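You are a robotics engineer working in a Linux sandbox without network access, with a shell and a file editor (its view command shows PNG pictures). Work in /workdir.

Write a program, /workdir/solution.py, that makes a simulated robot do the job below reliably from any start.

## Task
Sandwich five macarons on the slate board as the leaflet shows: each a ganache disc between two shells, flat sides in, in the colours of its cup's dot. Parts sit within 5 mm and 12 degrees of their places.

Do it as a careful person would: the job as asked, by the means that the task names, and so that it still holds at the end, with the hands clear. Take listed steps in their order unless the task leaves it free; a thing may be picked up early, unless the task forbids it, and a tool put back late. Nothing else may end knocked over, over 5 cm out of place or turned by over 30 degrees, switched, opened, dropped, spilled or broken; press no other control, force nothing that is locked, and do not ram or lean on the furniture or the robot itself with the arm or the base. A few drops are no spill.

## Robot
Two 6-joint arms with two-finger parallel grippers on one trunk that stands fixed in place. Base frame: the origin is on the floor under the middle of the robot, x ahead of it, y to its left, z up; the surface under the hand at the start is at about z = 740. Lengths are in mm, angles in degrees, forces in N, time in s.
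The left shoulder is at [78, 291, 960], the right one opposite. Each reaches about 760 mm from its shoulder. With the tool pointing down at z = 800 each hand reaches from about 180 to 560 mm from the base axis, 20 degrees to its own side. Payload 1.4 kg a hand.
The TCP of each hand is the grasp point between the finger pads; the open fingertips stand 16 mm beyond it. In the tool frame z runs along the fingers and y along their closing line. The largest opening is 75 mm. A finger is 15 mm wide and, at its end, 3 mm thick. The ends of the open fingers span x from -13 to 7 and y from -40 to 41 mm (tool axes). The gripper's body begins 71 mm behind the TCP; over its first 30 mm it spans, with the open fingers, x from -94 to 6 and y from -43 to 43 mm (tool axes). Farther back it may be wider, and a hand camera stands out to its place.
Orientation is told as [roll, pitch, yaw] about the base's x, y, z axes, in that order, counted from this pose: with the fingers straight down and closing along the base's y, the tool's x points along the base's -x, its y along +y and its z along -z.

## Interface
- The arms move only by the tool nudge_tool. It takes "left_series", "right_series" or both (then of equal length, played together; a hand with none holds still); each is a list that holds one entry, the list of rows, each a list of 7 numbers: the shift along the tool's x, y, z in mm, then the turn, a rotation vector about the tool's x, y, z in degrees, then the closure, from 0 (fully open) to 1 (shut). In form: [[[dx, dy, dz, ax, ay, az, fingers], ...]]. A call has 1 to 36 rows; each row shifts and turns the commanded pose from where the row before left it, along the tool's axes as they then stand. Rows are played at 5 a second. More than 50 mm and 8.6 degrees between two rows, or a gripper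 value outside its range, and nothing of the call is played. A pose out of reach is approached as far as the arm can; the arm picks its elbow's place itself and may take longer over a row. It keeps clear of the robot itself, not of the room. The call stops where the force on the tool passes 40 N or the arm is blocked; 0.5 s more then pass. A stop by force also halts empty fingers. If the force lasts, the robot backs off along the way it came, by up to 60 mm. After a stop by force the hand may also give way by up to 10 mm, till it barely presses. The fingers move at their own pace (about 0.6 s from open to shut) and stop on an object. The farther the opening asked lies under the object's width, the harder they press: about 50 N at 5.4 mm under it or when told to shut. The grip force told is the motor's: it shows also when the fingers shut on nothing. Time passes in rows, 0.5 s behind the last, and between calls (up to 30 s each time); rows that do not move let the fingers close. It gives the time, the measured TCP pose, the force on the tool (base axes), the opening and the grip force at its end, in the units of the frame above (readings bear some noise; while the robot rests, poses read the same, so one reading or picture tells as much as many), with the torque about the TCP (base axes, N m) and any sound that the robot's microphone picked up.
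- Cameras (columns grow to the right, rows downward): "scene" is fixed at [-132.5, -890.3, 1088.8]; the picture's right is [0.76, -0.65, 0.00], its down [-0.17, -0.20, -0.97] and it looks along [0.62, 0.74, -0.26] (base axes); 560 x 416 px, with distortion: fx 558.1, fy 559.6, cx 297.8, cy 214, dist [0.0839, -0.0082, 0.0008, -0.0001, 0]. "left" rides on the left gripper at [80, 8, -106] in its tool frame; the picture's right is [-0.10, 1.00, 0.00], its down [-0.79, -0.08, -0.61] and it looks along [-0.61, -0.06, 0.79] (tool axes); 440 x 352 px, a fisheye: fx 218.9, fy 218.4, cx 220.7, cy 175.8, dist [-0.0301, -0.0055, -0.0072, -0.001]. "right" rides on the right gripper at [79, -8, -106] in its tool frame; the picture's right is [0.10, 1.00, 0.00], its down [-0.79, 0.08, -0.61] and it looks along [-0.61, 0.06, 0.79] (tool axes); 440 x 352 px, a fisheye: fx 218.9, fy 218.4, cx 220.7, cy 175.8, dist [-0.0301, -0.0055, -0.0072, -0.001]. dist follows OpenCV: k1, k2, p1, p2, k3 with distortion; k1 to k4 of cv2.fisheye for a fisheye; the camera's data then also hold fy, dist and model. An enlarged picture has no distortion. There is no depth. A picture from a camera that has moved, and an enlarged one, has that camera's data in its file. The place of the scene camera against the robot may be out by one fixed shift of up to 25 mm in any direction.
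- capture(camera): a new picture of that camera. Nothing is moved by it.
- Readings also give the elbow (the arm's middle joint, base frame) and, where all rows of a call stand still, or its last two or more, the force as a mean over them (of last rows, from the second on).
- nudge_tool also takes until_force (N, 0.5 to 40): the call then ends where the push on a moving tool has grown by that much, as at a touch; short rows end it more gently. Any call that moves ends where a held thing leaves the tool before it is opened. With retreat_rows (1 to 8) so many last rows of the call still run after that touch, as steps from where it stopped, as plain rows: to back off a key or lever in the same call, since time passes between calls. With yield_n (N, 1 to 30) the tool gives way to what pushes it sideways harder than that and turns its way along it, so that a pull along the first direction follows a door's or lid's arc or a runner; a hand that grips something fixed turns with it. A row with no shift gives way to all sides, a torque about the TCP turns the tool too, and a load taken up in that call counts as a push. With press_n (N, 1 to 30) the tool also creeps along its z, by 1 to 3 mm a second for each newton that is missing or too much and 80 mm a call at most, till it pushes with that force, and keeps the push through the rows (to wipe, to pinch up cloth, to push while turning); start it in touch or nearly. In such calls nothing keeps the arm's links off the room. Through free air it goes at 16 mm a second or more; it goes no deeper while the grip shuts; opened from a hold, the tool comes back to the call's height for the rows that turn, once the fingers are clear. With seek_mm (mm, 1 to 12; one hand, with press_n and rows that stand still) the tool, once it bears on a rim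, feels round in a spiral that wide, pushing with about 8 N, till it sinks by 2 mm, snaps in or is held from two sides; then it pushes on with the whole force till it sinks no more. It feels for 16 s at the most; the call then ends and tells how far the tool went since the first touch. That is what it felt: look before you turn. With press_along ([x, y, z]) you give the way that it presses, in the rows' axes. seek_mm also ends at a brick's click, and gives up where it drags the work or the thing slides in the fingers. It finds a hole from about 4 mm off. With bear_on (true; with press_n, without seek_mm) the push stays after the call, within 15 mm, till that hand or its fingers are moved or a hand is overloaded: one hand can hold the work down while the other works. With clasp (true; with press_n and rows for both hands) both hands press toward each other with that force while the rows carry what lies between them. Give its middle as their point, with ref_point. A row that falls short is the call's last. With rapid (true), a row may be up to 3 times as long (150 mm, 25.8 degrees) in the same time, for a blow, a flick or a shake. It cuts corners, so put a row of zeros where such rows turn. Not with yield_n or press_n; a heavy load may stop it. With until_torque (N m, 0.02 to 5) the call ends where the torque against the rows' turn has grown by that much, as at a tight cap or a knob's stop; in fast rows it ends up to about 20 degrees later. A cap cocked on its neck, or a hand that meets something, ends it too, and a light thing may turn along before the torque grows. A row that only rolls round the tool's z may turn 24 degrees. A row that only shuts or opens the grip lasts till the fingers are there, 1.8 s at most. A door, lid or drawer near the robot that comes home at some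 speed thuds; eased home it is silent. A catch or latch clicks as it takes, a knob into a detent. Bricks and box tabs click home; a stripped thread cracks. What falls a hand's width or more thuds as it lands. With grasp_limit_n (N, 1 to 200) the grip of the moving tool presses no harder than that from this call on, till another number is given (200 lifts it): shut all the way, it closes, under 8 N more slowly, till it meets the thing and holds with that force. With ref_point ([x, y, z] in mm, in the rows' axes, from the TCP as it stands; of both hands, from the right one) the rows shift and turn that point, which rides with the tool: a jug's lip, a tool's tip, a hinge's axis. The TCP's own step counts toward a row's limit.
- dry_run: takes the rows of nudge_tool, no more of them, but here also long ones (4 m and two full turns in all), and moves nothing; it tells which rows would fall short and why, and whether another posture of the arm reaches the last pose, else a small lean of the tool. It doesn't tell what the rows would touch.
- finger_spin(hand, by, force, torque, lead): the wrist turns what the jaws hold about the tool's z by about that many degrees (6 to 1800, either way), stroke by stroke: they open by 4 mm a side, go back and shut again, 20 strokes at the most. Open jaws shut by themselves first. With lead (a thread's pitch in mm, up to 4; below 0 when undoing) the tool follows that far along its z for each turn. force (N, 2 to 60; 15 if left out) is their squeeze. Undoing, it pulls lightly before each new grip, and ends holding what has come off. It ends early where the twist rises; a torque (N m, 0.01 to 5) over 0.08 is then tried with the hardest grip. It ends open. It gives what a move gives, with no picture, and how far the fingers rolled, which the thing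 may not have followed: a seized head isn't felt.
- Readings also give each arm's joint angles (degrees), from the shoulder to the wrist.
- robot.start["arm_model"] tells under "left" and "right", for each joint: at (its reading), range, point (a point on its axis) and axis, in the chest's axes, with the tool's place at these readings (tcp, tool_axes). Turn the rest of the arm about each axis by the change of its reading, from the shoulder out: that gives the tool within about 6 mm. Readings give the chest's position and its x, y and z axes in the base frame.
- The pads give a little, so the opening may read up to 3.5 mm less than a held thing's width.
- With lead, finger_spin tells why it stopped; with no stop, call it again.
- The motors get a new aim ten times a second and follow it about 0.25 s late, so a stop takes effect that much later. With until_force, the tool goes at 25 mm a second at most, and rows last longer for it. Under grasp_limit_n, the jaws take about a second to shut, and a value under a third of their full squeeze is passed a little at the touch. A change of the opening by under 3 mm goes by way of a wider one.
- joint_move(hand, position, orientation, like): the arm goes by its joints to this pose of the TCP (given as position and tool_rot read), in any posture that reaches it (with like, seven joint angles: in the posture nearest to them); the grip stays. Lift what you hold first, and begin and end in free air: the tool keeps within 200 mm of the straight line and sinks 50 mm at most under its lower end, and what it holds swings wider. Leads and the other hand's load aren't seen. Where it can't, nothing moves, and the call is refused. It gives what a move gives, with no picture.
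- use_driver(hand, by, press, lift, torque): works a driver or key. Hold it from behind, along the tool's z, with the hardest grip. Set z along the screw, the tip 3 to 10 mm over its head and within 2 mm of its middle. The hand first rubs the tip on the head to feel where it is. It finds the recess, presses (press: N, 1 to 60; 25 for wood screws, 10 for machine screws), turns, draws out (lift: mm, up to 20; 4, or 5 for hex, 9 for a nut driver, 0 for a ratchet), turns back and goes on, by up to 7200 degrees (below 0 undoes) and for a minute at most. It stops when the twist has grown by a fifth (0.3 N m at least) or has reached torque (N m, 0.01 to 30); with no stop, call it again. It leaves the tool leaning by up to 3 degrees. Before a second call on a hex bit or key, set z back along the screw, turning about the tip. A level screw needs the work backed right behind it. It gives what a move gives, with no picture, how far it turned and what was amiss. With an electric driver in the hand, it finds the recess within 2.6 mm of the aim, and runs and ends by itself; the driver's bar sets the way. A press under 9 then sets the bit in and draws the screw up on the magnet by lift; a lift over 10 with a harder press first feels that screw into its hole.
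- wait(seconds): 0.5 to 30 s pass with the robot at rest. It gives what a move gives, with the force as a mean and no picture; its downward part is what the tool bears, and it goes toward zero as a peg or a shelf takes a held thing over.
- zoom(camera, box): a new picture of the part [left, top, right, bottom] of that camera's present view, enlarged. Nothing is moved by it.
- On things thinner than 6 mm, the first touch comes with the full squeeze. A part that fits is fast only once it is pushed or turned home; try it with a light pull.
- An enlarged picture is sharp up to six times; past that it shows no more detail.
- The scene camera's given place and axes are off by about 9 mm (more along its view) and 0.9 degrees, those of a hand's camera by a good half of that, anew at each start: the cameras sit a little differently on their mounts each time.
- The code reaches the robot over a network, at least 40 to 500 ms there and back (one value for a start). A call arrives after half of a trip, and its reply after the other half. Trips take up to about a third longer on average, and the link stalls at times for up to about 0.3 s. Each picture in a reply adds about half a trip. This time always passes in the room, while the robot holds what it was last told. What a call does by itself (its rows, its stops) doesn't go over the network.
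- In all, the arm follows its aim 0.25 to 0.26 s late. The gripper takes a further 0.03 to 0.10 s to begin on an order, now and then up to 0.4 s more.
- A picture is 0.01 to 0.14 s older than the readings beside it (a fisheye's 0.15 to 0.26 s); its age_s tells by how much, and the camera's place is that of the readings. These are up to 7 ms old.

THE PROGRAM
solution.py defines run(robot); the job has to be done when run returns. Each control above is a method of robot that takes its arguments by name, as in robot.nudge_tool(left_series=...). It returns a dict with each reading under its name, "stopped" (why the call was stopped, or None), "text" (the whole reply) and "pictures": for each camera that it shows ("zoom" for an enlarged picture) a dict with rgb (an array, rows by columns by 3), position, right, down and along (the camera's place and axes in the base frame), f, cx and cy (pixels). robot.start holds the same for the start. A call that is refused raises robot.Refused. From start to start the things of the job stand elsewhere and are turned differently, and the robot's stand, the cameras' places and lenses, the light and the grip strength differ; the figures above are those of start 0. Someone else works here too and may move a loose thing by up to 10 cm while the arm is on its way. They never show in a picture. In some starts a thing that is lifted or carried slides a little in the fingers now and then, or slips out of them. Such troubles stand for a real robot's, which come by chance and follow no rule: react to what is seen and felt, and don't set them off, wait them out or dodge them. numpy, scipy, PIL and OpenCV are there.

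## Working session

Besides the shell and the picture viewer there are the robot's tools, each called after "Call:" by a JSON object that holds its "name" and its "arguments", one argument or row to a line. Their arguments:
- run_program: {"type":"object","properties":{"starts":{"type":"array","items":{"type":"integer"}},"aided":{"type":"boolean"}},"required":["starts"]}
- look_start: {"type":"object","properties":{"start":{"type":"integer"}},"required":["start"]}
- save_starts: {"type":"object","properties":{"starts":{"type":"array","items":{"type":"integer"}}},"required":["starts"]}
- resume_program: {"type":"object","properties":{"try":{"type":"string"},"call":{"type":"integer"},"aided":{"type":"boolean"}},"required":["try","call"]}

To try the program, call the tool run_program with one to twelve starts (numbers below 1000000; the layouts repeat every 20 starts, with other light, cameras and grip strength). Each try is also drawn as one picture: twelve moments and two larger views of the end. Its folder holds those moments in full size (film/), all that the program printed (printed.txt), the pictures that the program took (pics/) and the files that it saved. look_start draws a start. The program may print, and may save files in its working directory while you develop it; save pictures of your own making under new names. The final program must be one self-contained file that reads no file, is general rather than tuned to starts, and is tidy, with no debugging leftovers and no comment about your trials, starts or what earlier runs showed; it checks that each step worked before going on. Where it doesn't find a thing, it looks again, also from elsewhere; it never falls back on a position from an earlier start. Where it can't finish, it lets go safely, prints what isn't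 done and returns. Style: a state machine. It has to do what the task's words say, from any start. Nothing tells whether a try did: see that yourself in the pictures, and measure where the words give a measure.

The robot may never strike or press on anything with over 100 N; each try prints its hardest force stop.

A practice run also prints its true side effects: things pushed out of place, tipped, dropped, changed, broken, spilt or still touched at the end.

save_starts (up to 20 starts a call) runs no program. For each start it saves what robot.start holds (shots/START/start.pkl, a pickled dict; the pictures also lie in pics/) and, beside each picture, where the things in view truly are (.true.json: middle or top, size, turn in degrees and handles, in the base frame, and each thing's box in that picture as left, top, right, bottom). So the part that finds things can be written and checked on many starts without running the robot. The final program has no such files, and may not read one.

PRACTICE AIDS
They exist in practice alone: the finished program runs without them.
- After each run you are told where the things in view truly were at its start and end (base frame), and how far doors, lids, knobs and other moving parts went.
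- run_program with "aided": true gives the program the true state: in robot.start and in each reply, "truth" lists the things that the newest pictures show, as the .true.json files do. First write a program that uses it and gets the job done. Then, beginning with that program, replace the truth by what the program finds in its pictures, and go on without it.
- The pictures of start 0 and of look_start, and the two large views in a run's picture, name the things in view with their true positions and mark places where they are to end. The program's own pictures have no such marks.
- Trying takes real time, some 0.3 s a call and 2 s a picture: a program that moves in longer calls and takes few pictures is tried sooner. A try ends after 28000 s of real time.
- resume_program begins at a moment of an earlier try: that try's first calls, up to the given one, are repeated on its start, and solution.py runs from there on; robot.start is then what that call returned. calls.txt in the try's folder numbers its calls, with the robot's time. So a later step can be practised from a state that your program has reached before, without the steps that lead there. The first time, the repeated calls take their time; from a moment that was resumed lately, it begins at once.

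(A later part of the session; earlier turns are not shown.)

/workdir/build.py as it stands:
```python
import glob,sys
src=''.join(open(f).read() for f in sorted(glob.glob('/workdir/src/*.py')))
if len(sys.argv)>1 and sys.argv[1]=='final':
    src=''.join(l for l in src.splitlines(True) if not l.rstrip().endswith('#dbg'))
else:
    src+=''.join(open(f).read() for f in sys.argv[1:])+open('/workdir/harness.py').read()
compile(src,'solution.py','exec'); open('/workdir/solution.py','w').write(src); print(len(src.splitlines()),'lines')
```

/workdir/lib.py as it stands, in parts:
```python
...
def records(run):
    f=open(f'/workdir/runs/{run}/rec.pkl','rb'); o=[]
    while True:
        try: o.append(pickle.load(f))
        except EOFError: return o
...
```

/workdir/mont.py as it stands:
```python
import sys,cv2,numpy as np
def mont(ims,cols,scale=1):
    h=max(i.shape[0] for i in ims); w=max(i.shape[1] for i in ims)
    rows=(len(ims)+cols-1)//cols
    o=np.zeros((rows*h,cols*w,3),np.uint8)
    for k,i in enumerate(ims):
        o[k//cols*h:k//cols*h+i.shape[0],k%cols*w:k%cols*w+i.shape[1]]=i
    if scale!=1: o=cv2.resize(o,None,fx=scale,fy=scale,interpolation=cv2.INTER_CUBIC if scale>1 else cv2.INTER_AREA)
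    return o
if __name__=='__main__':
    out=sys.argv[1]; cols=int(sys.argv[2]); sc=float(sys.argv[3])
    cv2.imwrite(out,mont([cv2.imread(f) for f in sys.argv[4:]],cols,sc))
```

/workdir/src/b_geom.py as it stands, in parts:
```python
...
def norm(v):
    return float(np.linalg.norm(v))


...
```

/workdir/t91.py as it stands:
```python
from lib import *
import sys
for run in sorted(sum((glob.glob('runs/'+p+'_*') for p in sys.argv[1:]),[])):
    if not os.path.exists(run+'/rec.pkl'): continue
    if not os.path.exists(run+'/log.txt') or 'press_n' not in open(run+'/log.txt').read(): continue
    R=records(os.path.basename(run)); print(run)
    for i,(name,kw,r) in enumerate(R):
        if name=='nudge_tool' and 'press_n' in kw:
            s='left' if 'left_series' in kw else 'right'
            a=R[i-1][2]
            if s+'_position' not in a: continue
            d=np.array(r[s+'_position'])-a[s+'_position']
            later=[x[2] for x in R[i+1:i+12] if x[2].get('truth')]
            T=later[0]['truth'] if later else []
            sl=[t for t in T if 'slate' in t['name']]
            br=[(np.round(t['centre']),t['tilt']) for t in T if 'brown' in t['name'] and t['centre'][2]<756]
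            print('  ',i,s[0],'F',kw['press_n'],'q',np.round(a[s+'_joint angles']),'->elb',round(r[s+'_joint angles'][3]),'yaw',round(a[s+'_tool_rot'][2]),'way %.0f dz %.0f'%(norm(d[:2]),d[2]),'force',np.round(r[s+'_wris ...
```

Call:
{"name": "run_program", "arguments": {
  "starts": [14,2,15,3,9,1,6,13,16,12],
  "aided": true
}}

```text
start 14: the program crashed; ended at 470 s after 267 calls; force stops 0; side effects: none; picture: runs/043_start14/film.png
truly, at the start (base frame, mm): slate board middle [451.0, -194.0, 749.0], turned -79.0 degrees; green shell middle [615.0, 77.0, 749.0], turned 91.0 degrees; chocolate ganache disc middle [433.0, -571.0, 748.0], turned 142.0 degrees; green shell middle [614.0, 145.0, 749.0], turned -89.0 degrees; yellow shell middle [414.0, 73.0, 749.0], turned 91.0 degrees; mango ganache disc middle [362.0, -491.0, 748.0], turned -87.0 degrees; yellow shell middle [413.0, 141.0, 749.0], turned -89.0 degrees; purple shell middle [548.0, 76.0, 749.0], turned 91.0 degrees; vanilla ganache disc middle [365.0, -557.0, 748.0], turned -87.0 degrees; purple shell middle [547.0, 144.0, 749.0], turned -89.0 degrees; brown shell middle [682.0, 79.0, 749.0], turned 91.0 degrees; caramel ganache disc middle [495.0, -485.0, 748.0], turned -87.0 degrees; brown shell middle [681.0, 147.0, 749.0], turned -89.0 degrees; blue shell middle [481.0, 74.0, 749.0], turned 91.0 degrees; raspberry ganache disc middle [428.0, -488.0, 748.0], turned -87.0 degrees; blue shell middle [480.0, 142.0, 749.0], turned -89.0 degrees
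truly, at the end (base frame, mm): slate board middle [451.0, -194.0, 749.0], turned -79.0 degrees; green shell middle [624.0, 82.0, 749.0], turned 90.0 degrees; chocolate ganache disc middle [432.0, -574.0, 748.0], turned 142.0 degrees; green shell middle [623.0, 150.0, 749.0], turned -90.0 degrees; yellow shell middle [423.0, 81.0, 749.0], turned 91.0 degrees; mango ganache disc middle [360.0, -494.0, 748.0], turned -87.0 degrees; yellow shell middle [422.0, 149.0, 749.0], turned -89.0 degrees; purple shell middle [557.0, 82.0, 749.0], turned 90.0 degrees; vanilla ganache disc middle [363.0, -560.0, 748.0], turned -87.0 degrees; purple shell middle [556.0, 150.0, 749.0], turned -89.0 degrees; brown shell middle [691.0, 83.0, 749.0], turned 90.0 degrees; caramel ganache disc middle [493.0, -488.0, 748.0], turned -87.0 degrees; brown shell middle [690.0, 151.0, 749.0], turned -90.0 degrees; blue shell middle [489.0, -320.0, 778.0], turned 105.0 degrees; raspberry ganache disc middle [489.0, -321.0, 768.0], turned -62.0 degrees; blue shell middle [489.0, -321.0, 759.0], turned -3.0 degrees
Not done: the green lower shell is not in its place; skipped.
Not done: the yellow lower shell is not in its place; skipped.
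Not done: the purple lower shell is not in its place; skipped.
Not done: the brown lower shell is not in its place; skipped.
Not done: the chocolate ganache is not in its place; skipped.
Not done: the mango ganache is not in its place; skipped.
Not done: the vanilla ganache is not in its place; skipped.
Not done: the caramel ganache is not in its place; skipped.
Not done: the green upper shell is not in its place; skipped.
Not done: the yellow upper shell is not in its place; skipped.
Not done: the purple upper shell is not in its place; skipped.
Not done: the brown upper shell is not in its place; skipped.
Traceback (most recent call last):
  File "solution.py", line 2199, in run
    raise RuntimeError('development build')
RuntimeError: development build

start 2: the program crashed; ended at 274 s after 172 calls; force stops 0; side effects: none; picture: runs/043_start2/film.png
truly, at the start (base frame, mm): slate board middle [472.0, -213.0, 749.0], turned -85.0 degrees; green shell middle [522.0, 90.0, 749.0], turned 81.0 degrees; chocolate ganache disc middle [479.0, -574.0, 748.0], turned -91.0 degrees; green shell middle [533.0, 158.0, 749.0], turned -99.0 degrees; yellow shell middle [324.0, 122.0, 749.0], turned 81.0 degrees; mango ganache disc middle [414.0, -507.0, 748.0], turned -91.0 degrees; yellow shell middle [334.0, 189.0, 749.0], turned -99.0 degrees; purple shell middle [456.0, 101.0, 749.0], turned 81.0 degrees; vanilla ganache disc middle [412.0, -573.0, 748.0], turned -91.0 degrees; purple shell middle [467.0, 168.0, 749.0], turned -99.0 degrees; brown shell middle [588.0, 80.0, 749.0], turned 81.0 degrees; caramel ganache disc middle [548.0, -509.0, 748.0], turned -91.0 degrees; brown shell middle [599.0, 147.0, 749.0], turned -99.0 degrees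; blue shell middle [390.0, 111.0, 749.0], turned 81.0 degrees; raspberry ganache disc middle [474.0, -489.0, 748.0], turned 115.0 degrees; blue shell middle [400.0, 178.0, 749.0], turned -99.0 degrees
truly, at the end (base frame, mm): slate board middle [472.0, -213.0, 749.0], turned -85.0 degrees; green shell middle [522.0, 91.0, 749.0], turned 81.0 degrees; chocolate ganache disc middle [479.0, -574.0, 748.0], turned -91.0 degrees; green shell middle [533.0, 158.0, 749.0], turned -99.0 degrees; mango ganache disc middle [414.0, -507.0, 748.0], turned -91.0 degrees; purple shell middle [456.0, 101.0, 749.0], turned 81.0 degrees; vanilla ganache disc middle [412.0, -573.0, 748.0], turned -91.0 degrees; purple shell middle [467.0, 168.0, 749.0], turned -99.0 degrees; brown shell middle [588.0, 80.0, 749.0], turned 81.0 degrees; caramel ganache disc middle [548.0, -509.0, 748.0], turned -91.0 degrees; brown shell middle [599.0, 147.0, 749.0], turned -99.0 degrees; blue shell middle [496.0, -342.0, 778.0], turned 109.0 degrees; raspberry ganache disc middle [497.0, -342.0, 768.0], turned 164.0 degrees; blue shell middle [496.0, -343.0, 759.0], turned 41.0 degrees; folded t-shirt middle [198.0, 535.0, 771.0], turned -89.0 degrees; ganache tray middle [480.0, -541.0, 744.0], turned -91.0 degrees
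Not done: the green lower shell is not in its place; skipped.
Not done: the yellow lower shell is not in its place; skipped.
Not done: the purple lower shell is not in its place; skipped.
Not done: the brown lower shell is not in its place; skipped.
Not done: the chocolate ganache is not in its place; skipped.
Not done: the mango ganache is not in its place; skipped.
Not done: the vanilla ganache is not in its place; skipped.
Not done: the caramel ganache is not in its place; skipped.
Not done: the green upper shell is not in its place; skipped.
Not done: the yellow upper shell is not in its place; skipped.
Not done: the purple upper shell is not in its place; skipped.
Not done: the brown upper shell is not in its place; skipped.
Traceback (most recent call last):
  File "solution.py", line 2199, in run
    raise RuntimeError('development build')
RuntimeError: development build

start 15: the program crashed; ended at 235 s after 144 calls; force stops 0; side effects: none; picture: runs/043_start15/film.png
truly, at the start (base frame, mm): slate board middle [474.0, -255.0, 749.0], turned -91.0 degrees; green shell middle [602.0, 44.0, 749.0], turned 92.0 degrees; chocolate ganache disc middle [512.0, -638.0, 748.0], turned -92.0 degrees; green shell middle [600.0, 112.0, 749.0], turned -88.0 degrees; yellow shell middle [402.0, 37.0, 749.0], turned 92.0 degrees; mango ganache disc middle [453.0, -554.0, 748.0], turned 163.0 degrees; yellow shell middle [399.0, 105.0, 749.0], turned -88.0 degrees; purple shell middle [536.0, 42.0, 749.0], turned 92.0 degrees; vanilla ganache disc middle [445.0, -636.0, 748.0], turned -92.0 degrees; purple shell middle [533.0, 110.0, 749.0], turned -88.0 degrees; brown shell middle [669.0, 47.0, 749.0], turned 92.0 degrees; caramel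 ganache disc middle [581.0, -575.0, 748.0], turned -92.0 degrees; brown shell middle [667.0, 115.0, 749.0], turned -88.0 degrees; blue shell middle [469.0, 39.0, 749.0], turned 92.0 degrees; raspberry ganache disc middle [515.0, -572.0, 748.0], turned -92.0 degrees; blue shell middle [466.0, 107.0, 749.0], turned -88.0 degrees
truly, at the end (base frame, mm): slate board middle [474.0, -255.0, 749.0], turned -91.0 degrees; green shell middle [604.0, 47.0, 749.0], turned 91.0 degrees; chocolate ganache disc middle [512.0, -638.0, 748.0], turned -92.0 degrees; green shell middle [603.0, 115.0, 749.0], turned -89.0 degrees; yellow shell middle [403.0, 43.0, 749.0], turned 91.0 degrees; mango ganache disc middle [453.0, -554.0, 748.0], turned 163.0 degrees; yellow shell middle [402.0, 111.0, 749.0], turned -89.0 degrees; purple shell middle [537.0, 46.0, 749.0], turned 91.0 degrees; vanilla ganache disc middle [445.0, -636.0, 748.0], turned -92.0 degrees; purple shell middle [536.0, 114.0, 749.0], turned -89.0 degrees; brown shell middle [671.0, 49.0, 749.0], turned 91.0 degrees; caramel ganache disc middle [581.0, -575.0, 748.0], turned -92.0 degrees; brown shell middle [670.0, 116.0, 749.0], turned -89.0 degrees; blue shell middle [484.0, -387.0, 778.0], turned 156.0 degrees; raspberry ganache disc middle [485.0, -388.0, 768.0], turned -71.0 degrees; blue shell middle [485.0, -387.0, 759.0], turned 7.0 degrees
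Not done: the green lower shell is not in its place; skipped.
Not done: the yellow lower shell is not in its place; skipped.
Not done: the purple lower shell is not in its place; skipped.
Not done: the brown lower shell is not in its place; skipped.
Not done: the chocolate ganache is not in its place; skipped.
Not done: the mango ganache is not in its place; skipped.
Not done: the vanilla ganache is not in its place; skipped.
Not done: the caramel ganache is not in its place; skipped.
Not done: the green upper shell is not in its place; skipped.
Not done: the yellow upper shell is not in its place; skipped.
Not done: the purple upper shell is not in its place; skipped.
Not done: the brown upper shell is not in its place; skipped.
Traceback (most recent call last):
  File "solution.py", line 2199, in run
    raise RuntimeError('development build')
RuntimeError: development build

start 3: the program crashed; ended at 317 s after 152 calls; force stops 0; side effects: none; picture: runs/043_start3/film.png
truly, at the start (base frame, mm): slate board middle [432.0, -184.0, 749.0], turned 83.0 degrees; green shell middle [617.0, 113.0, 749.0], turned 99.0 degrees; chocolate ganache disc middle [448.0, -533.0, 748.0], turned -101.0 degrees; green shell middle [607.0, 180.0, 749.0], turned -81.0 degrees; yellow shell middle [418.0, 83.0, 749.0], turned 99.0 degrees; mango ganache disc middle [394.0, -456.0, 748.0], turned -101.0 degrees; yellow shell middle [408.0, 150.0, 749.0], turned -81.0 degrees; purple shell middle [551.0, 103.0, 749.0], turned 99.0 degrees; vanilla ganache disc middle [382.0, -521.0, 748.0], turned -101.0 degrees; purple shell middle [540.0, 170.0, 749.0], turned -81.0 degrees; brown shell middle [683.0, 123.0, 749.0], turned 99.0 degrees; caramel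 ganache disc middle [526.0, -480.0, 748.0], turned -101.0 degrees; brown shell middle [673.0, 190.0, 749.0], turned -81.0 degrees; blue shell middle [484.0, 93.0, 749.0], turned 99.0 degrees; raspberry ganache disc middle [467.0, -479.0, 748.0], turned 78.0 degrees; blue shell middle [459.0, 170.0, 749.0], turned 96.0 degrees
truly, at the end (base frame, mm): slate board middle [432.0, -184.0, 749.0], turned 83.0 degrees; green shell middle [617.0, 113.0, 749.0], turned 99.0 degrees; chocolate ganache disc middle [448.0, -533.0, 748.0], turned -101.0 degrees; green shell middle [607.0, 180.0, 749.0], turned -81.0 degrees; yellow shell middle [418.0, 83.0, 749.0], turned 99.0 degrees; mango ganache disc middle [394.0, -456.0, 748.0], turned -101.0 degrees; yellow shell middle [408.0, 150.0, 749.0], turned -81.0 degrees; purple shell middle [551.0, 103.0, 749.0], turned 99.0 degrees; vanilla ganache disc middle [382.0, -521.0, 748.0], turned -101.0 degrees; purple shell middle [540.0, 170.0, 749.0], turned -81.0 degrees; brown shell middle [683.0, 123.0, 749.0], turned 99.0 degrees; caramel ganache disc middle [526.0, -480.0, 748.0], turned -101.0 degrees; brown shell middle [673.0, 190.0, 749.0], turned -81.0 degrees; blue shell middle [433.0, -51.0, 778.0], turned -121.0 degrees; raspberry ganache disc middle [434.0, -51.0, 768.0], turned 134.0 degrees; blue shell middle [434.0, -52.0, 759.0], turned -141.0 degrees
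Not done: the green lower shell is not in its place; skipped.
Not done: the yellow lower shell is not in its place; skipped.
Not done: the purple lower shell is not in its place; skipped.
Not done: the brown lower shell is not in its place; skipped.
Not done: the chocolate ganache is not in its place; skipped.
Not done: the mango ganache is not in its place; skipped.
Not done: the vanilla ganache is not in its place; skipped.
Not done: the caramel ganache is not in its place; skipped.
Not done: the green upper shell is not in its place; skipped.
Not done: the yellow upper shell is not in its place; skipped.
Not done: the purple upper shell is not in its place; skipped.
Not done: the brown upper shell is not in its place; skipped.
Traceback (most recent call last):
  File "solution.py", line 2199, in run
    raise RuntimeError('development build')
RuntimeError: development build

start 9: the program crashed; ended at 309 s after 193 calls; force stops 0; side effects: none; picture: runs/043_start9/film.png
truly, at the start (base frame, mm): slate board middle [433.0, -241.0, 749.0], turned -106.0 degrees; green shell middle [583.0, 113.0, 749.0], turned 86.0 degrees; chocolate ganache disc middle [544.0, -563.0, 748.0], turned -88.0 degrees; green shell middle [588.0, 181.0, 749.0], turned -94.0 degrees; yellow shell middle [383.0, 128.0, 749.0], turned 86.0 degrees; mango ganache disc middle [475.0, -499.0, 748.0], turned -88.0 degrees; yellow shell middle [388.0, 196.0, 749.0], turned -94.0 degrees; purple shell middle [516.0, 118.0, 749.0], turned 86.0 degrees; vanilla ganache disc middle [477.0, -565.0, 748.0], turned -88.0 degrees; purple shell middle [521.0, 186.0, 749.0], turned -94.0 degrees; brown shell middle [650.0, 108.0, 749.0], turned 86.0 degrees; caramel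 ganache disc middle [608.0, -495.0, 748.0], turned -88.0 degrees; brown shell middle [655.0, 176.0, 749.0], turned -94.0 degrees; blue shell middle [449.0, 123.0, 749.0], turned 86.0 degrees; raspberry ganache disc middle [542.0, -497.0, 748.0], turned -88.0 degrees; blue shell middle [454.0, 191.0, 749.0], turned -94.0 degrees
truly, at the end (base frame, mm): slate board middle [416.0, -184.0, 749.0], turned -104.0 degrees; green shell middle [583.0, 113.0, 749.0], turned 86.0 degrees; chocolate ganache disc middle [544.0, -563.0, 748.0], turned -88.0 degrees; green shell middle [588.0, 181.0, 749.0], turned -94.0 degrees; yellow shell middle [383.0, 129.0, 749.0], turned 86.0 degrees; mango ganache disc middle [475.0, -499.0, 748.0], turned -88.0 degrees; purple shell middle [516.0, 118.0, 749.0], turned 86.0 degrees; vanilla ganache disc middle [477.0, -565.0, 748.0], turned -88.0 degrees; purple shell middle [521.0, 186.0, 749.0], turned -94.0 degrees; brown shell middle [650.0, 108.0, 749.0], turned 86.0 degrees; caramel ganache disc middle [609.0, -495.0, 748.0], turned -88.0 degrees; brown shell middle [655.0, 176.0, 749.0], turned -94.0 degrees; blue shell middle [397.0, -315.0, 778.0], turned -84.0 degrees; raspberry ganache disc middle [393.0, -314.0, 768.0], turned -68.0 degrees; blue shell middle [396.0, -315.0, 759.0], turned 30.0 degrees; folded t-shirt middle [198.0, 535.0, 771.0], turned -89.0 degrees
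Not done: the green lower shell is not in its place; skipped.
Not done: the yellow lower shell is not in its place; skipped.
Not done: the purple lower shell is not in its place; skipped.
Not done: the brown lower shell is not in its place; skipped.
Not done: the chocolate ganache is not in its place; skipped.
Not done: the mango ganache is not in its place; skipped.
Not done: the vanilla ganache is not in its place; skipped.
Not done: the caramel ganache is not in its place; skipped.
Not done: the green upper shell is not in its place; skipped.
Not done: the yellow upper shell is not in its place; skipped.
Not done: the purple upper shell is not in its place; skipped.
Not done: the brown upper shell is not in its place; skipped.
Traceback (most recent call last):
  File "solution.py", line 2199, in run
    raise RuntimeError('development build')
RuntimeError: development build

start 1: the program crashed; ended at 317 s after 181 calls; force stops 0; side effects: none; picture: runs/043_start1/film.png
truly, at the start (base frame, mm): slate board middle [413.0, -183.0, 749.0], turned -91.0 degrees; green shell middle [479.0, 107.0, 749.0], turned 86.0 degrees; chocolate ganache disc middle [409.0, -584.0, 748.0], turned 179.0 degrees; green shell middle [484.0, 174.0, 749.0], turned -94.0 degrees; yellow shell middle [279.0, 121.0, 749.0], turned 86.0 degrees; mango ganache disc middle [362.0, -506.0, 748.0], turned -97.0 degrees; yellow shell middle [283.0, 189.0, 749.0], turned -94.0 degrees; purple shell middle [412.0, 111.0, 749.0], turned 86.0 degrees; vanilla ganache disc middle [353.0, -571.0, 748.0], turned -97.0 degrees; purple shell middle [417.0, 179.0, 749.0], turned -94.0 degrees; brown shell middle [546.0, 102.0, 749.0], turned 86.0 degrees; caramel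 ganache disc middle [494.0, -523.0, 748.0], turned -97.0 degrees; brown shell middle [551.0, 170.0, 749.0], turned -94.0 degrees; blue shell middle [345.0, 116.0, 749.0], turned 86.0 degrees; raspberry ganache disc middle [428.0, -514.0, 748.0], turned -97.0 degrees; blue shell middle [350.0, 184.0, 749.0], turned -94.0 degrees
truly, at the end (base frame, mm): slate board middle [413.0, -183.0, 749.0], turned -91.0 degrees; green shell middle [480.0, 108.0, 749.0], turned 86.0 degrees; chocolate ganache disc middle [409.0, -584.0, 748.0], turned 179.0 degrees; green shell middle [485.0, 176.0, 749.0], turned -94.0 degrees; yellow shell middle [280.0, 123.0, 749.0], turned 86.0 degrees; mango ganache disc middle [362.0, -506.0, 748.0], turned -97.0 degrees; yellow shell middle [285.0, 191.0, 749.0], turned -94.0 degrees; purple shell middle [413.0, 113.0, 749.0], turned 86.0 degrees; vanilla ganache disc middle [353.0, -571.0, 748.0], turned -97.0 degrees; purple shell middle [418.0, 181.0, 749.0], turned -94.0 degrees; brown shell middle [547.0, 103.0, 749.0], turned 86.0 degrees; caramel ganache disc middle [494.0, -523.0, 748.0], turned -97.0 degrees; brown shell middle [552.0, 171.0, 749.0], turned -94.0 degrees; blue shell middle [425.0, -315.0, 778.0], turned 106.0 degrees; raspberry ganache disc middle [425.0, -316.0, 769.0], turned -69.0 degrees; blue shell middle [425.0, -315.0, 759.0], turned 24.0 degrees
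Not done: the green lower shell is not in its place; skipped.
Not done: the yellow lower shell is not in its place; skipped.
Not done: the purple lower shell is not in its place; skipped.
Not done: the brown lower shell is not in its place; skipped.
Not done: the chocolate ganache is not in its place; skipped.
Not done: the mango ganache is not in its place; skipped.
Not done: the vanilla ganache is not in its place; skipped.
Not done: the caramel ganache is not in its place; skipped.
Not done: the green upper shell is not in its place; skipped.
Not done: the yellow upper shell is not in its place; skipped.
Not done: the purple upper shell is not in its place; skipped.
Not done: the brown upper shell is not in its place; skipped.
Traceback (most recent call last):
  File "solution.py", line 2199, in run
    raise RuntimeError('development build')
RuntimeError: development build

start 6: the program crashed; ended at 230 s after 133 calls; force stops 0; side effects: none; picture: runs/043_start6/film.png
truly, at the start (base frame, mm): slate board middle [322.0, -170.0, 749.0], turned 106.0 degrees; green shell middle [547.0, 89.0, 749.0], turned 94.0 degrees; chocolate ganache disc middle [421.0, -598.0, 748.0], turned -91.0 degrees; green shell middle [543.0, 156.0, 749.0], turned -86.0 degrees; yellow shell middle [347.0, 75.0, 749.0], turned 94.0 degrees; mango ganache disc middle [356.0, -530.0, 748.0], turned -91.0 degrees; yellow shell middle [342.0, 143.0, 749.0], turned -86.0 degrees; purple shell middle [481.0, 84.0, 749.0], turned 94.0 degrees; vanilla ganache disc middle [354.0, -596.0, 748.0], turned -91.0 degrees; purple shell middle [476.0, 152.0, 749.0], turned -86.0 degrees; brown shell middle [614.0, 93.0, 749.0], turned 94.0 degrees; caramel ganache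 disc middle [486.0, -523.0, 748.0], turned 11.0 degrees; brown shell middle [610.0, 161.0, 749.0], turned -86.0 degrees; blue shell middle [414.0, 80.0, 749.0], turned 94.0 degrees; raspberry ganache disc middle [429.0, -523.0, 748.0], turned 90.0 degrees; blue shell middle [409.0, 147.0, 749.0], turned -86.0 degrees
truly, at the end (base frame, mm): slate board middle [334.0, -245.0, 749.0], turned 106.0 degrees; green shell middle [547.0, 89.0, 749.0], turned 94.0 degrees; chocolate ganache disc middle [421.0, -598.0, 748.0], turned -91.0 degrees; green shell middle [543.0, 156.0, 749.0], turned -86.0 degrees; yellow shell middle [347.0, 75.0, 749.0], turned 94.0 degrees; mango ganache disc middle [356.0, -530.0, 748.0], turned -91.0 degrees; yellow shell middle [342.0, 143.0, 749.0], turned -86.0 degrees; purple shell middle [480.0, 84.0, 749.0], turned 94.0 degrees; vanilla ganache disc middle [354.0, -596.0, 748.0], turned -91.0 degrees; purple shell middle [476.0, 152.0, 749.0], turned -86.0 degrees; brown shell middle [614.0, 93.0, 749.0], turned 94.0 degrees; caramel ganache disc middle [486.0, -523.0, 748.0], turned 11.0 degrees; brown shell middle [610.0, 161.0, 749.0], turned -86.0 degrees; blue shell middle [286.0, -121.0, 759.0], turned 100.0 degrees; raspberry ganache disc middle [285.0, -121.0, 769.0], turned 179.0 degrees; blue shell middle [285.0, -121.0, 778.0], turned -177.0 degrees
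Not done: the green lower shell is not in its place; skipped.
Not done: the yellow lower shell is not in its place; skipped.
Not done: the purple lower shell is not in its place; skipped.
Not done: the brown lower shell is not in its place; skipped.
Not done: the chocolate ganache is not in its place; skipped.
Not done: the mango ganache is not in its place; skipped.
Not done: the vanilla ganache is not in its place; skipped.
Not done: the caramel ganache is not in its place; skipped.
Not done: the green upper shell is not in its place; skipped.
Not done: the yellow upper shell is not in its place; skipped.
Not done: the purple upper shell is not in its place; skipped.
Not done: the brown upper shell is not in its place; skipped.
Traceback (most recent call last):
  File "solution.py", line 2199, in run
    raise RuntimeError('development build')
RuntimeError: development build

start 13: the program crashed; ended at 95 s after 45 calls; force stops 0; side effects: none; picture: runs/043_start13/film.png
truly, at the start (base frame, mm): slate board middle [339.0, -118.0, 749.0], turned -87.0 degrees; green shell middle [418.0, 216.0, 749.0], turned 86.0 degrees; chocolate ganache disc middle [424.0, -485.0, 748.0], turned -93.0 degrees; green shell middle [422.0, 301.0, 749.0], turned 63.0 degrees; yellow shell middle [218.0, 229.0, 749.0], turned 86.0 degrees; mango ganache disc middle [361.0, -415.0, 748.0], turned -93.0 degrees; yellow shell middle [222.0, 297.0, 749.0], turned -94.0 degrees; purple shell middle [351.0, 221.0, 749.0], turned 86.0 degrees; vanilla ganache disc middle [357.0, -481.0, 748.0], turned -93.0 degrees; purple shell middle [356.0, 288.0, 749.0], turned -94.0 degrees; brown shell middle [485.0, 212.0, 749.0], turned 86.0 degrees; caramel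 ganache disc middle [494.0, -422.0, 748.0], turned -93.0 degrees; brown shell middle [490.0, 280.0, 749.0], turned -94.0 degrees; blue shell middle [285.0, 225.0, 749.0], turned 86.0 degrees; raspberry ganache disc middle [428.0, -419.0, 748.0], turned -93.0 degrees; blue shell middle [289.0, 293.0, 749.0], turned -94.0 degrees
truly, at the end (base frame, mm): slate board middle [339.0, -118.0, 749.0], turned -87.0 degrees; green shell middle [418.0, 216.0, 749.0], turned 86.0 degrees; chocolate ganache disc middle [424.0, -485.0, 748.0], turned -93.0 degrees; green shell middle [422.0, 301.0, 749.0], turned 63.0 degrees; yellow shell middle [218.0, 229.0, 749.0], turned 86.0 degrees; mango ganache disc middle [361.0, -415.0, 748.0], turned -93.0 degrees; yellow shell middle [222.0, 297.0, 749.0], turned -94.0 degrees; purple shell middle [351.0, 221.0, 749.0], turned 86.0 degrees; vanilla ganache disc middle [357.0, -481.0, 748.0], turned -93.0 degrees; purple shell middle [356.0, 288.0, 749.0], turned -94.0 degrees; brown shell middle [485.0, 212.0, 749.0], turned 86.0 degrees; caramel ganache disc middle [494.0, -422.0, 748.0], turned -93.0 degrees; brown shell middle [490.0, 280.0, 749.0], turned -94.0 degrees; blue shell middle [285.0, 225.0, 749.0], turned 86.0 degrees; raspberry ganache disc middle [428.0, -419.0, 748.0], turned -93.0 degrees; blue shell middle [289.0, 293.0, 749.0], turned -94.0 degrees
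Not done: the green lower shell is not in its place; skipped.
Not done: the yellow lower shell is not in its place; skipped.
Not done: the purple lower shell is not in its place; skipped.
Not done: the brown lower shell is not in its place; skipped.
Not done: the blue lower shell is not in its place; the blue lower shell is out of reach.
Not done: the chocolate ganache is not in its place; skipped.
Not done: the mango ganache is not in its place; skipped.
Not done: the vanilla ganache is not in its place; skipped.
Not done: the caramel ganache is not in its place; skipped.
Not done: the raspberry ganache is not in its place; the blue lower shell is out of reach.
Not done: the green upper shell is not in its place; skipped.
Not done: the yellow upper shell is not in its place; skipped.
Not done: the purple upper shell is not in its place; skipped.
Not done: the brown upper shell is not in its place; skipped.
Not done: the blue upper shell is not in its place; the blue lower shell is out of reach.
Traceback (most recent call last):
  File "solution.py", line 2199, in run
    raise RuntimeError('development build')
RuntimeError: development build

start 16: the program crashed; ended at 267 s after 155 calls; force stops 0; side effects: none; picture: runs/043_start16/film.png
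truly, at the start (base frame, mm): slate board middle [329.0, -208.0, 749.0], turned -98.0 degrees; green shell middle [444.0, 96.0, 749.0], turned 87.0 degrees; chocolate ganache disc middle [470.0, -567.0, 748.0], turned -80.0 degrees; green shell middle [447.0, 164.0, 749.0], turned -93.0 degrees; yellow shell middle [243.0, 106.0, 749.0], turned 87.0 degrees; mango ganache disc middle [382.0, -501.0, 748.0], turned 39.0 degrees; yellow shell middle [246.0, 174.0, 749.0], turned -93.0 degrees; purple shell middle [377.0, 99.0, 749.0], turned 87.0 degrees; vanilla ganache disc middle [404.0, -578.0, 748.0], turned -80.0 degrees; purple shell middle [373.0, 172.0, 749.0], turned 10.0 degrees; brown shell middle [511.0, 93.0, 749.0], turned 87.0 degrees; caramel ganache disc middle [525.0, -491.0, 748.0], turned -80.0 degrees; brown shell middle [514.0, 160.0, 749.0], turned -93.0 degrees; blue shell middle [310.0, 102.0, 749.0], turned 87.0 degrees; raspberry ganache disc middle [459.0, -502.0, 748.0], turned -80.0 degrees; blue shell middle [313.0, 170.0, 749.0], turned -93.0 degrees
truly, at the end (base frame, mm): slate board middle [261.0, -266.0, 749.0], turned -97.0 degrees; green shell middle [443.0, 96.0, 749.0], turned 87.0 degrees; chocolate ganache disc middle [470.0, -567.0, 748.0], turned -80.0 degrees; green shell middle [447.0, 164.0, 749.0], turned -93.0 degrees; yellow shell middle [243.0, 106.0, 749.0], turned 87.0 degrees; mango ganache disc middle [382.0, -501.0, 748.0], turned 39.0 degrees; yellow shell middle [241.0, 173.0, 749.0], turned -93.0 degrees; purple shell middle [370.0, 92.0, 749.0], turned 68.0 degrees; vanilla ganache disc middle [404.0, -578.0, 748.0], turned -80.0 degrees; purple shell middle [372.0, 173.0, 749.0], turned 10.0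 degrees; brown shell middle [510.0, 93.0, 749.0], turned 87.0 degrees; caramel ganache disc middle [525.0, -491.0, 748.0], turned -80.0 degrees; brown shell middle [514.0, 161.0, 749.0], turned -93.0 degrees; blue shell middle [257.0, -398.0, 778.0], turned -7.0 degrees; raspberry ganache disc middle [257.0, -399.0, 768.0], turned -95.0 degrees; blue shell middle [258.0, -399.0, 759.0], turned -52.0 degrees
Not done: the green lower shell is not in its place; skipped.
Not done: the yellow lower shell is not in its place; skipped.
Not done: the purple lower shell is not in its place; skipped.
Not done: the brown lower shell is not in its place; skipped.
Not done: the chocolate ganache is not in its place; skipped.
Not done: the mango ganache is not in its place; skipped.
Not done: the vanilla ganache is not in its place; skipped.
Not done: the caramel ganache is not in its place; skipped.
Not done: the green upper shell is not in its place; skipped.
Not done: the yellow upper shell is not in its place; skipped.
Not done: the purple upper shell is not in its place; skipped.
Not done: the brown upper shell is not in its place; skipped.
Traceback (most recent call last):
  File "solution.py", line 2199, in run
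    raise RuntimeError('development build')
RuntimeError: development build

start 12: the program crashed; ended at 310 s after 186 calls; force stops 0; side effects: none; picture: runs/043_start12/film.png
truly, at the start (base frame, mm): slate board middle [367.0, -222.0, 749.0], turned -87.0 degrees; green shell middle [434.0, 97.0, 749.0], turned 91.0 degrees; chocolate ganache disc middle [428.0, -575.0, 748.0], turned -104.0 degrees; green shell middle [433.0, 164.0, 749.0], turned -89.0 degrees; yellow shell middle [234.0, 92.0, 749.0], turned 91.0 degrees; mango ganache disc middle [363.0, -485.0, 748.0], turned -136.0 degrees; yellow shell middle [232.0, 160.0, 749.0], turned -89.0 degrees; purple shell middle [367.0, 95.0, 749.0], turned 91.0 degrees; vanilla ganache disc middle [363.0, -558.0, 748.0], turned -104.0 degrees; purple shell middle [366.0, 163.0, 749.0], turned -89.0 degrees; brown shell middle [501.0, 98.0, 749.0], turned 91.0 degrees; caramel ganache disc middle [512.0, -518.0, 748.0], turned -58.0 degrees; brown shell middle [500.0, 166.0, 749.0], turned -89.0 degrees; blue shell middle [301.0, 93.0, 749.0], turned 91.0 degrees; raspberry ganache disc middle [444.0, -511.0, 748.0], turned -104.0 degrees; blue shell middle [299.0, 161.0, 749.0], turned -89.0 degrees
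truly, at the end (base frame, mm): slate board middle [367.0, -222.0, 749.0], turned -87.0 degrees; green shell middle [437.0, 99.0, 749.0], turned 92.0 degrees; chocolate ganache disc middle [428.0, -575.0, 748.0], turned -104.0 degrees; green shell middle [435.0, 167.0, 749.0], turned -88.0 degrees; yellow shell middle [236.0, 93.0, 749.0], turned 92.0 degrees; mango ganache disc middle [363.0, -485.0, 748.0], turned -136.0 degrees; yellow shell middle [234.0, 161.0, 749.0], turned -88.0 degrees; purple shell middle [370.0, 97.0, 749.0], turned 92.0 degrees; vanilla ganache disc middle [363.0, -558.0, 748.0], turned -104.0 degrees; purple shell middle [368.0, 165.0, 749.0], turned -88.0 degrees; brown shell middle [504.0, 100.0, 749.0], turned 92.0 degrees; caramel ganache disc middle [512.0, -518.0, 748.0], turned -58.0 degrees; brown shell middle [502.0, 168.0, 749.0], turned -88.0 degrees; blue shell middle [390.0, -353.0, 778.0], turned -99.0 degrees; raspberry ganache disc middle [387.0, -354.0, 769.0], turned -86.0 degrees; blue shell middle [387.0, -352.0, 759.0], turned 6.0 degrees
Not done: the green lower shell is not in its place; skipped.
Not done: the yellow lower shell is not in its place; skipped.
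Not done: the purple lower shell is not in its place; skipped.
Not done: the brown lower shell is not in its place; skipped.
Not done: the chocolate ganache is not in its place; skipped.
Not done: the mango ganache is not in its place; skipped.
Not done: the vanilla ganache is not in its place; skipped.
Not done: the caramel ganache is not in its place; skipped.
Not done: the green upper shell is not in its place; skipped.
Not done: the yellow upper shell is not in its place; skipped.
Not done: the purple upper shell is not in its place; skipped.
Not done: the brown upper shell is not in its place; skipped.
Traceback (most recent call last):
  File "solution.py", line 2199, in run
    raise RuntimeError('development build')
RuntimeError: development build
```

```bash
cd /workdir && python3 t91.py 043 | cut -c1-170; cat > t95.py <<'E'
from lib import *
for run in sorted(glob.glob('runs/043_*')):
    R=records(os.path.basename(run)); last=None; lasti=0; out=[]; blue={}
    for i,(name,kw,r) in enumerate(R):
        T=r.get('truth') or []
        sl=[t for t in T if 'slate' in t['name']]
        if sl and r.get('pictures'):
            c=np.array(sl[0]['centre'])
            if last is not None and norm(c-last)>1.5:
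                zs=[min(R[k][2].get(s+'_position',[0,0,999])[2] for s in('left','right')) for k in range(lasti,i+1)]
                out.append(('moved %.0f between calls %d-%d'%(norm(c-last),lasti,i),'drag' if any('press_n' in R[k][1] for k in range(lasti,i)) else 'no drag','lowest tcp %.0f'%min(zs)))
            last,lasti=c,i
        for t in T:
            if 'blue' in t['name'] and t['centre'][2]>756 and r.get('pictures'): blue[round(t['centre'][2]/19)]=(t['centre'][2],t['tilt'])
    print(run[5:],out,[blue[k] for k in sorted(blue) if k in(40,41)])
E
python3 t95.py; grep -n "plan\|^==" runs/043_start13/log.txt | tail -12
```

```text
runs/043_start1
   55 r F 4 q [ 57.  59.   0.  80.  67. 114. -42.] ->elb 68 yaw 106 way 32 dz -9 force [-2. -4.  3.] slate [413.0, -183.0] 
   121 r F 4 q [ 58.  60.   0.  78.  68. 114. -42.] ->elb 67 yaw 106 way 27 dz -2 force [-0. -4.  4.] slate [413.0, -183.0] 
   152 r F 6 q [ 58.  60.   0.  79.  68. 113. -42.] ->elb 70 yaw 106 way 21 dz -11 force [2. 2. 0.] slate [413.0, -183.0] 
runs/043_start12
   56 r F 4 q [ 60.  51.   0. 100.  58. 106. -26.] ->elb 89 yaw 89 way 28 dz -1 force [-1. -4.  4.] slate [367.0, -222.0] 
   129 l F 4 q [36. 56.  0. 89. 71. 98. -9.] ->elb 76 yaw -46 way 24 dz -1 force [-3.  2.  4.] slate [367.0, -222.0] 
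   158 l F 6 q [ 45.  56.   0.  86.  71. 104. -19.] ->elb 76 yaw -68 way 23 dz -13 force [ 1. -1.  1.] slate [367.0, -222.0] 
runs/043_start14
   96 r F 4 q [ 52.  58.   0.  83.  64. 107. -30.] ->elb 69 yaw 85 way 29 dz -4 force [-1. -4.  4.] slate [451.0, -194.0] 
   158 r F 4 q [ 52.  58.   0.  82.  64. 107. -30.] ->elb 68 yaw 85 way 28 dz -2 force [-1. -4.  3.] slate [451.0, -194.0] 
   185 r F 6 q [ 52.  57.   0.  82.  65. 106. -30.] ->elb 69 yaw 85 way 24 dz -3 force [-1. -4.  4.] slate [451.0, -194.0] 
   239 r F 8 q [ 52.  58.   0.  81.  65. 106. -30.] ->elb 68 yaw 86 way 27 dz -12 force [-3. -5.  8.] slate [451.0, -194.0] 
runs/043_start15
   56 r F 4 q [ 44.  59.   0.  80.  63. 115. -44.] ->elb 68 yaw 92 way 28 dz -3 force [-1. -5.  4.] slate [474.0, -255.0] 
   116 r F 4 q [ 44.  59.   0.  79.  64. 115. -44.] ->elb 71 yaw 93 way 24 dz -12 force [1. 2. 0.] slate [474.0, -255.0] 
runs/043_start16
   56 r F 4 q [ 59.  58.   0.  84.  72. 101. -19.] ->elb 72 yaw 82 way 25 dz -0 force [-1. -3.  4.] slate [329.0, -208.0] 
   125 l F 4 q [24. 58.  0. 85. 72. 85.  9.] ->elb 79 yaw -13 way 14 dz -10 force [ 3. -1.  0.] slate [261.0, -266.0] 
runs/043_start2
   56 r F 4 q [ 47.  63.   0.  73.  71. 114. -40.] ->elb 60 yaw 93 way 26 dz -1 force [-1. -4.  4.] slate [472.0, -213.0] 
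   118 r F 4 q [ 47.  63.   0.  73.  71. 114. -40.] ->elb 60 yaw 94 way 26 dz -4 force [-2. -5.  5.] slate [472.0, -213.0] 
   145 r F 6 q [ 47.  63.   0.  72.  72. 114. -40.] ->elb 59 yaw 94 way 24 dz -12 force [-0. -5.  5.] slate [472.0, -213.0] 
runs/043_start3
   58 r F 4 q [ 47.  58.   0.  83.  67. 114. -42.] ->elb 72 yaw 96 way 25 dz -2 force [-1. -3.  4.] slate [432.0, -184.0] 
   121 r F 4 q [ 47.  59.   0.  82.  68. 114. -42.] ->elb 71 yaw 97 way 30 dz -11 force [-0. -3.  3.] slate [432.0, -184.0] 
runs/043_start6
   55 r F 4 q [-26.  38.   0. 129.  39.  72.  32.] ->elb 121 yaw -62 way 27 dz -2 force [-1.  2.  3.] slate [322.0, -170.0] 
runs/043_start9
   56 r F 4 q [ 40.  56.   0.  88.  64. 114. -42.] ->elb 78 yaw 89 way 26 dz -1 force [-2. -4.  4.] slate [433.0, -241.0] 
   129 r F 4 q [ 50.  58.   0.  82.  67. 114. -42.] ->elb 71 yaw 98 way 26 dz -2 force [-1. -4.  5.] slate [416.0, -184.0] 
   157 r F 6 q [ 50.  58.   0.  82.  67. 114. -42.] ->elb 72 yaw 99 way 28 dz -10 force [-0.  0.  0.] slate [416.0, -184.0] 
043_start1 [] [(759.0, 180), (778.0, 0)]
043_start12 [] [(759.0, 179), (778.0, 1)]
043_start13 [] []
043_start14 [] [(759.0, 180), (778.0, 0)]
043_start15 [] [(759.0, 180), (778.0, 0)]
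043_start16 [('moved 89 between calls 66-68', 'no drag', 'lowest tcp 772')] [(759.0, 180), (778.0, 0)]
043_start2 [] [(759.0, 180), (778.0, 0)]
043_start3 [] [(759.0, 180), (778.0, 0)]
043_start6 [('moved 76 between calls 59-61', 'no drag', 'lowest tcp 822')] [(759.0, 180), (778.0, 0)]
043_start9 [('moved 59 between calls 66-68', 'no drag', 'lowest tcp 769')] [(759.0, 180), (778.0, 0)]
1:== SURVEY None
77:== CHOOSE None
79:== SEEK_PART blue lower shell
85:== CHOOSE blue lower shell
86:== SEEK_PART blue lower shell
92:== CHOOSE blue lower shell
93:== CHOOSE blue lower shell
94:== INSPECT blue lower shell
95:== WIND_UP blue lower shell
```

```bash
cd /workdir && python3 build.py final && awk 'length>120{print FILENAME": "FNR}' solution.py; grep -n "dbg\|truth\|open(" solution.py; python3 -m pyflakes solution.py 2>&1 | head; cp solution.py old/final_5.py; cp -r src old/src_7; diff old/final_4.py solution.py; ls runs | sed 's/.*start//' | sort -n | uniq | awk '$1>=340' | tr '\n' ' '; for s in 9 16; do grep -n -B3 -A8 "pic 66 " runs/043_start$s/log.txt | cut -c1-150; done
```

```text
2113 lines
python3.13: No module named pyflakes
90a91
> JOINT_MARGIN = 4.0                          # kept from the ends of the joints' ranges
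111c112
< # ahead while the edge, pressed onto the tray, stays behind.
---
> # ahead while the edge, pressed down, stays behind.
112a114,116
> TURNING_MARGIN = 11.0                                       # a pressing arm is unsteady near its joints' limits
> TURNING_SINK = 18.0                                         # of the fingers' backs, which lie level meanwhile
> TURNING_ROOM = 58.0                                         # from the slate, when that is done on the table
1157a1162,1166
>     def before_slate(self, along, margin, z):
>         """A point this far off that long side of the slate which faces the robot."""
>         sides = [on_mark(self.board, np.array([along, y, z])) for y in (SLATE[0][1] - margin, SLATE[1][1] + margin)]
>         return min(sides, key=lambda point: point[0])
> 
1438c1447
<     def _room(self, hand, tips, rots, opening, carried):
---
>     def _room(self, hand, tips, rots, opening, carried, tipping=False):
1440c1449,1450
<         q, short = hand.chain.inverse(*hand.model.readings_for(tips, rots, 1), margin=4)
---
>         margin, sink = (TURNING_MARGIN, TURNING_SINK) if tipping else (JOINT_MARGIN, 0.0)
>         q, short = hand.chain.inverse(*hand.model.readings_for(tips, rots, 1), margin=margin)
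1466c1476
<         return room, np.min([*among, self.scene.slate_distance(centres) - radii], (0, 2)), q[:, 2]
---
>         return room, np.min([*among, self.scene.slate_distance(centres - sink * UP) - radii], (0, 2)), q[:, 2]
1468c1478
<     def ratings(self, hand, part, centre, pitches=PITCHES):
---
>     def ratings(self, hand, part, centre, pitches=PITCHES, tipping=False):
1474c1484
<         room, among, bend = self._room(hand, tips, rots, opening, part)
---
>         room, among, bend = self._room(hand, tips, rots, opening, part, tipping)
1490a1501,1505
>     def tipping(self, hand, part, floor):
>         """The cost and the yaw of the best way to tip a shell over on this floor."""
>         costs, yaws = self.ratings(hand, part, floor + 15 * UP, TURNING_PITCHES[1:], tipping=True)
>         return costs[0], yaws[0]
> 
1523c1538
<         """The cheapest way to turn a shell over amid free spots, or to bring it to where that can begin; or None."""
---
>         """A way to turn a shell over: amid the trays' free spots, or else on the bare table before the slate."""
1525,1526d1539
<         if not spots:
<             return None
1528a1542,1547
>         bare = [self.scene.before_slate(along, TURNING_ROOM, TABLE_Z + HALF_HEIGHT[part.kind]) for along in CUP_OFFSETS]
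>         bare = [spot for spot in bare if self._is_free(spot, part)]
>         return self._turning_on(floors, part, spots) or self._turning_on(bare, part, spots + bare)
> 
>     def _turning_on(self, floors, part, spots):
>         """The cheapest turn on one of these floors, or the leg to one of the spots where it can begin; or None."""
1531,1532c1550,1552
<         turns = {hand: 3 * crowds + [self.ratings(hand, part, floor + 15 * UP, TURNING_PITCHES[1:])[0][0]
<                                      for floor in floors] for hand in self.hands}
---
>         turns = {hand: 3 * crowds + [self.tipping(hand, part, floor)[0] for floor in floors] for hand in self.hands}
>         if not np.isfinite(list(turns.values())).any():
>             return None
1568,1570c1588,1589
<             sides = [[on_mark(board, np.array([np.clip(off_mark(board, end)[0], -190, 190), y, HOVER_Z]))
<                       for end in (start, goal)] for y in (SLATE[0][1] - margin, SLATE[1][1] + margin)]
<             first, last = min(sides, key=lambda side: side[0][0])
---
>             first, last = (self.scene.before_slate(np.clip(off_mark(board, end)[0], -190, 190), margin, HOVER_Z)
>                            for end in (start, goal))
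1919,1921c1938,1940
<         hand, part, pitch = self.hand, self.part, TURNING_PITCHES[1]
<         yaw = self.planner.best_yaw(hand, part, self.transfer.spot + 15 * UP, pitch)
<         if yaw is None:
---
>         hand, part, spot, pitch = self.hand, self.part, self.transfer.spot, TURNING_PITCHES[1]
>         cost, yaw = self.planner.tipping(hand, part, spot)
>         if not np.isfinite(cost):
1923c1942
<         middle = at_height(self.transfer.spot, TRAY_Z + DIAMETER[part.kind] / 2) - TURNING_WAY * heading(yaw)
---
>         middle = spot + (DIAMETER[part.kind] / 2 - HALF_HEIGHT[part.kind]) * UP - TURNING_WAY * heading(yaw)
340 342 343 344 346 348 349 352 353 354 355 357 358 363 366 368 369 373 374 375 143-== APPROACH blue lower shell
144- move r 13 {} t 138.7 F [-1.0, -0.2, 0.1] w 58.3 0.1  
145-   to [ 361.7 -133.6  805. ] 29 15 miss [ 0.2 -0.1  0.5]
146: pic 66 zoom right
147-  obs ['blul 1.0', 'bluu 1.0'] 6 drift [-0.5 -0.7 -0.6] z [-0.5 -1.1  1.2  3.2  0.9  0.4]
148-  board 4 of 4 [-0.1 -0.   0.1] [0.1 0.2 0.1]
149-  side 1.0
150- move r 5 {} t 141.2 F [0.4, 0.1, 1.1] w 58.3 0.0  
151-   to [ 361.7 -133.5  754.9] 29 15 miss [-2.3 -1.2 -1. ]
152- pic 68 zoom right
153-  obs ['blul 1.0'] 1 drift [ 0.7 -0.4  0.4] z [-0.4]
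154-== GRASP blue lower shell
143-== APPROACH blue lower shell
144- move r 20 {} t 139.5 F [-0.8, -1.3, 0.2] w 53.4 0.1  
145-   to [249.3 -49.3 805. ] 68 15 miss [ 0.5 -1.1 -1.7]
146: pic 66 zoom right
147-  obs ['blul 0.8', 'puru -0.5', 'bluu 1.0'] 5 drift [ 0.4 -1.2 -0.4] z [-0.9 -0.2 -0.1  0.4  1.2]
148-  board 2 of 2 [-0.1  0.2  0.1] [0.  0.1 0. ]
149-  side 1.0
150- move r 5 {} t 141.5 F [-0.7, 0.6, 1.2] w 53.4 0.1  
151-   to [248.8 -49.4 754.9] 68 15 miss [ 0.4 -1.1 -0.1]
152- pic 68 zoom right
153-  obs ['blul 1.0', 'bluu 1.0'] 2 drift [ 0.4 -0.5 -0.3] z [-0.4 -0.5]
154-== GRASP blue lower shell
```

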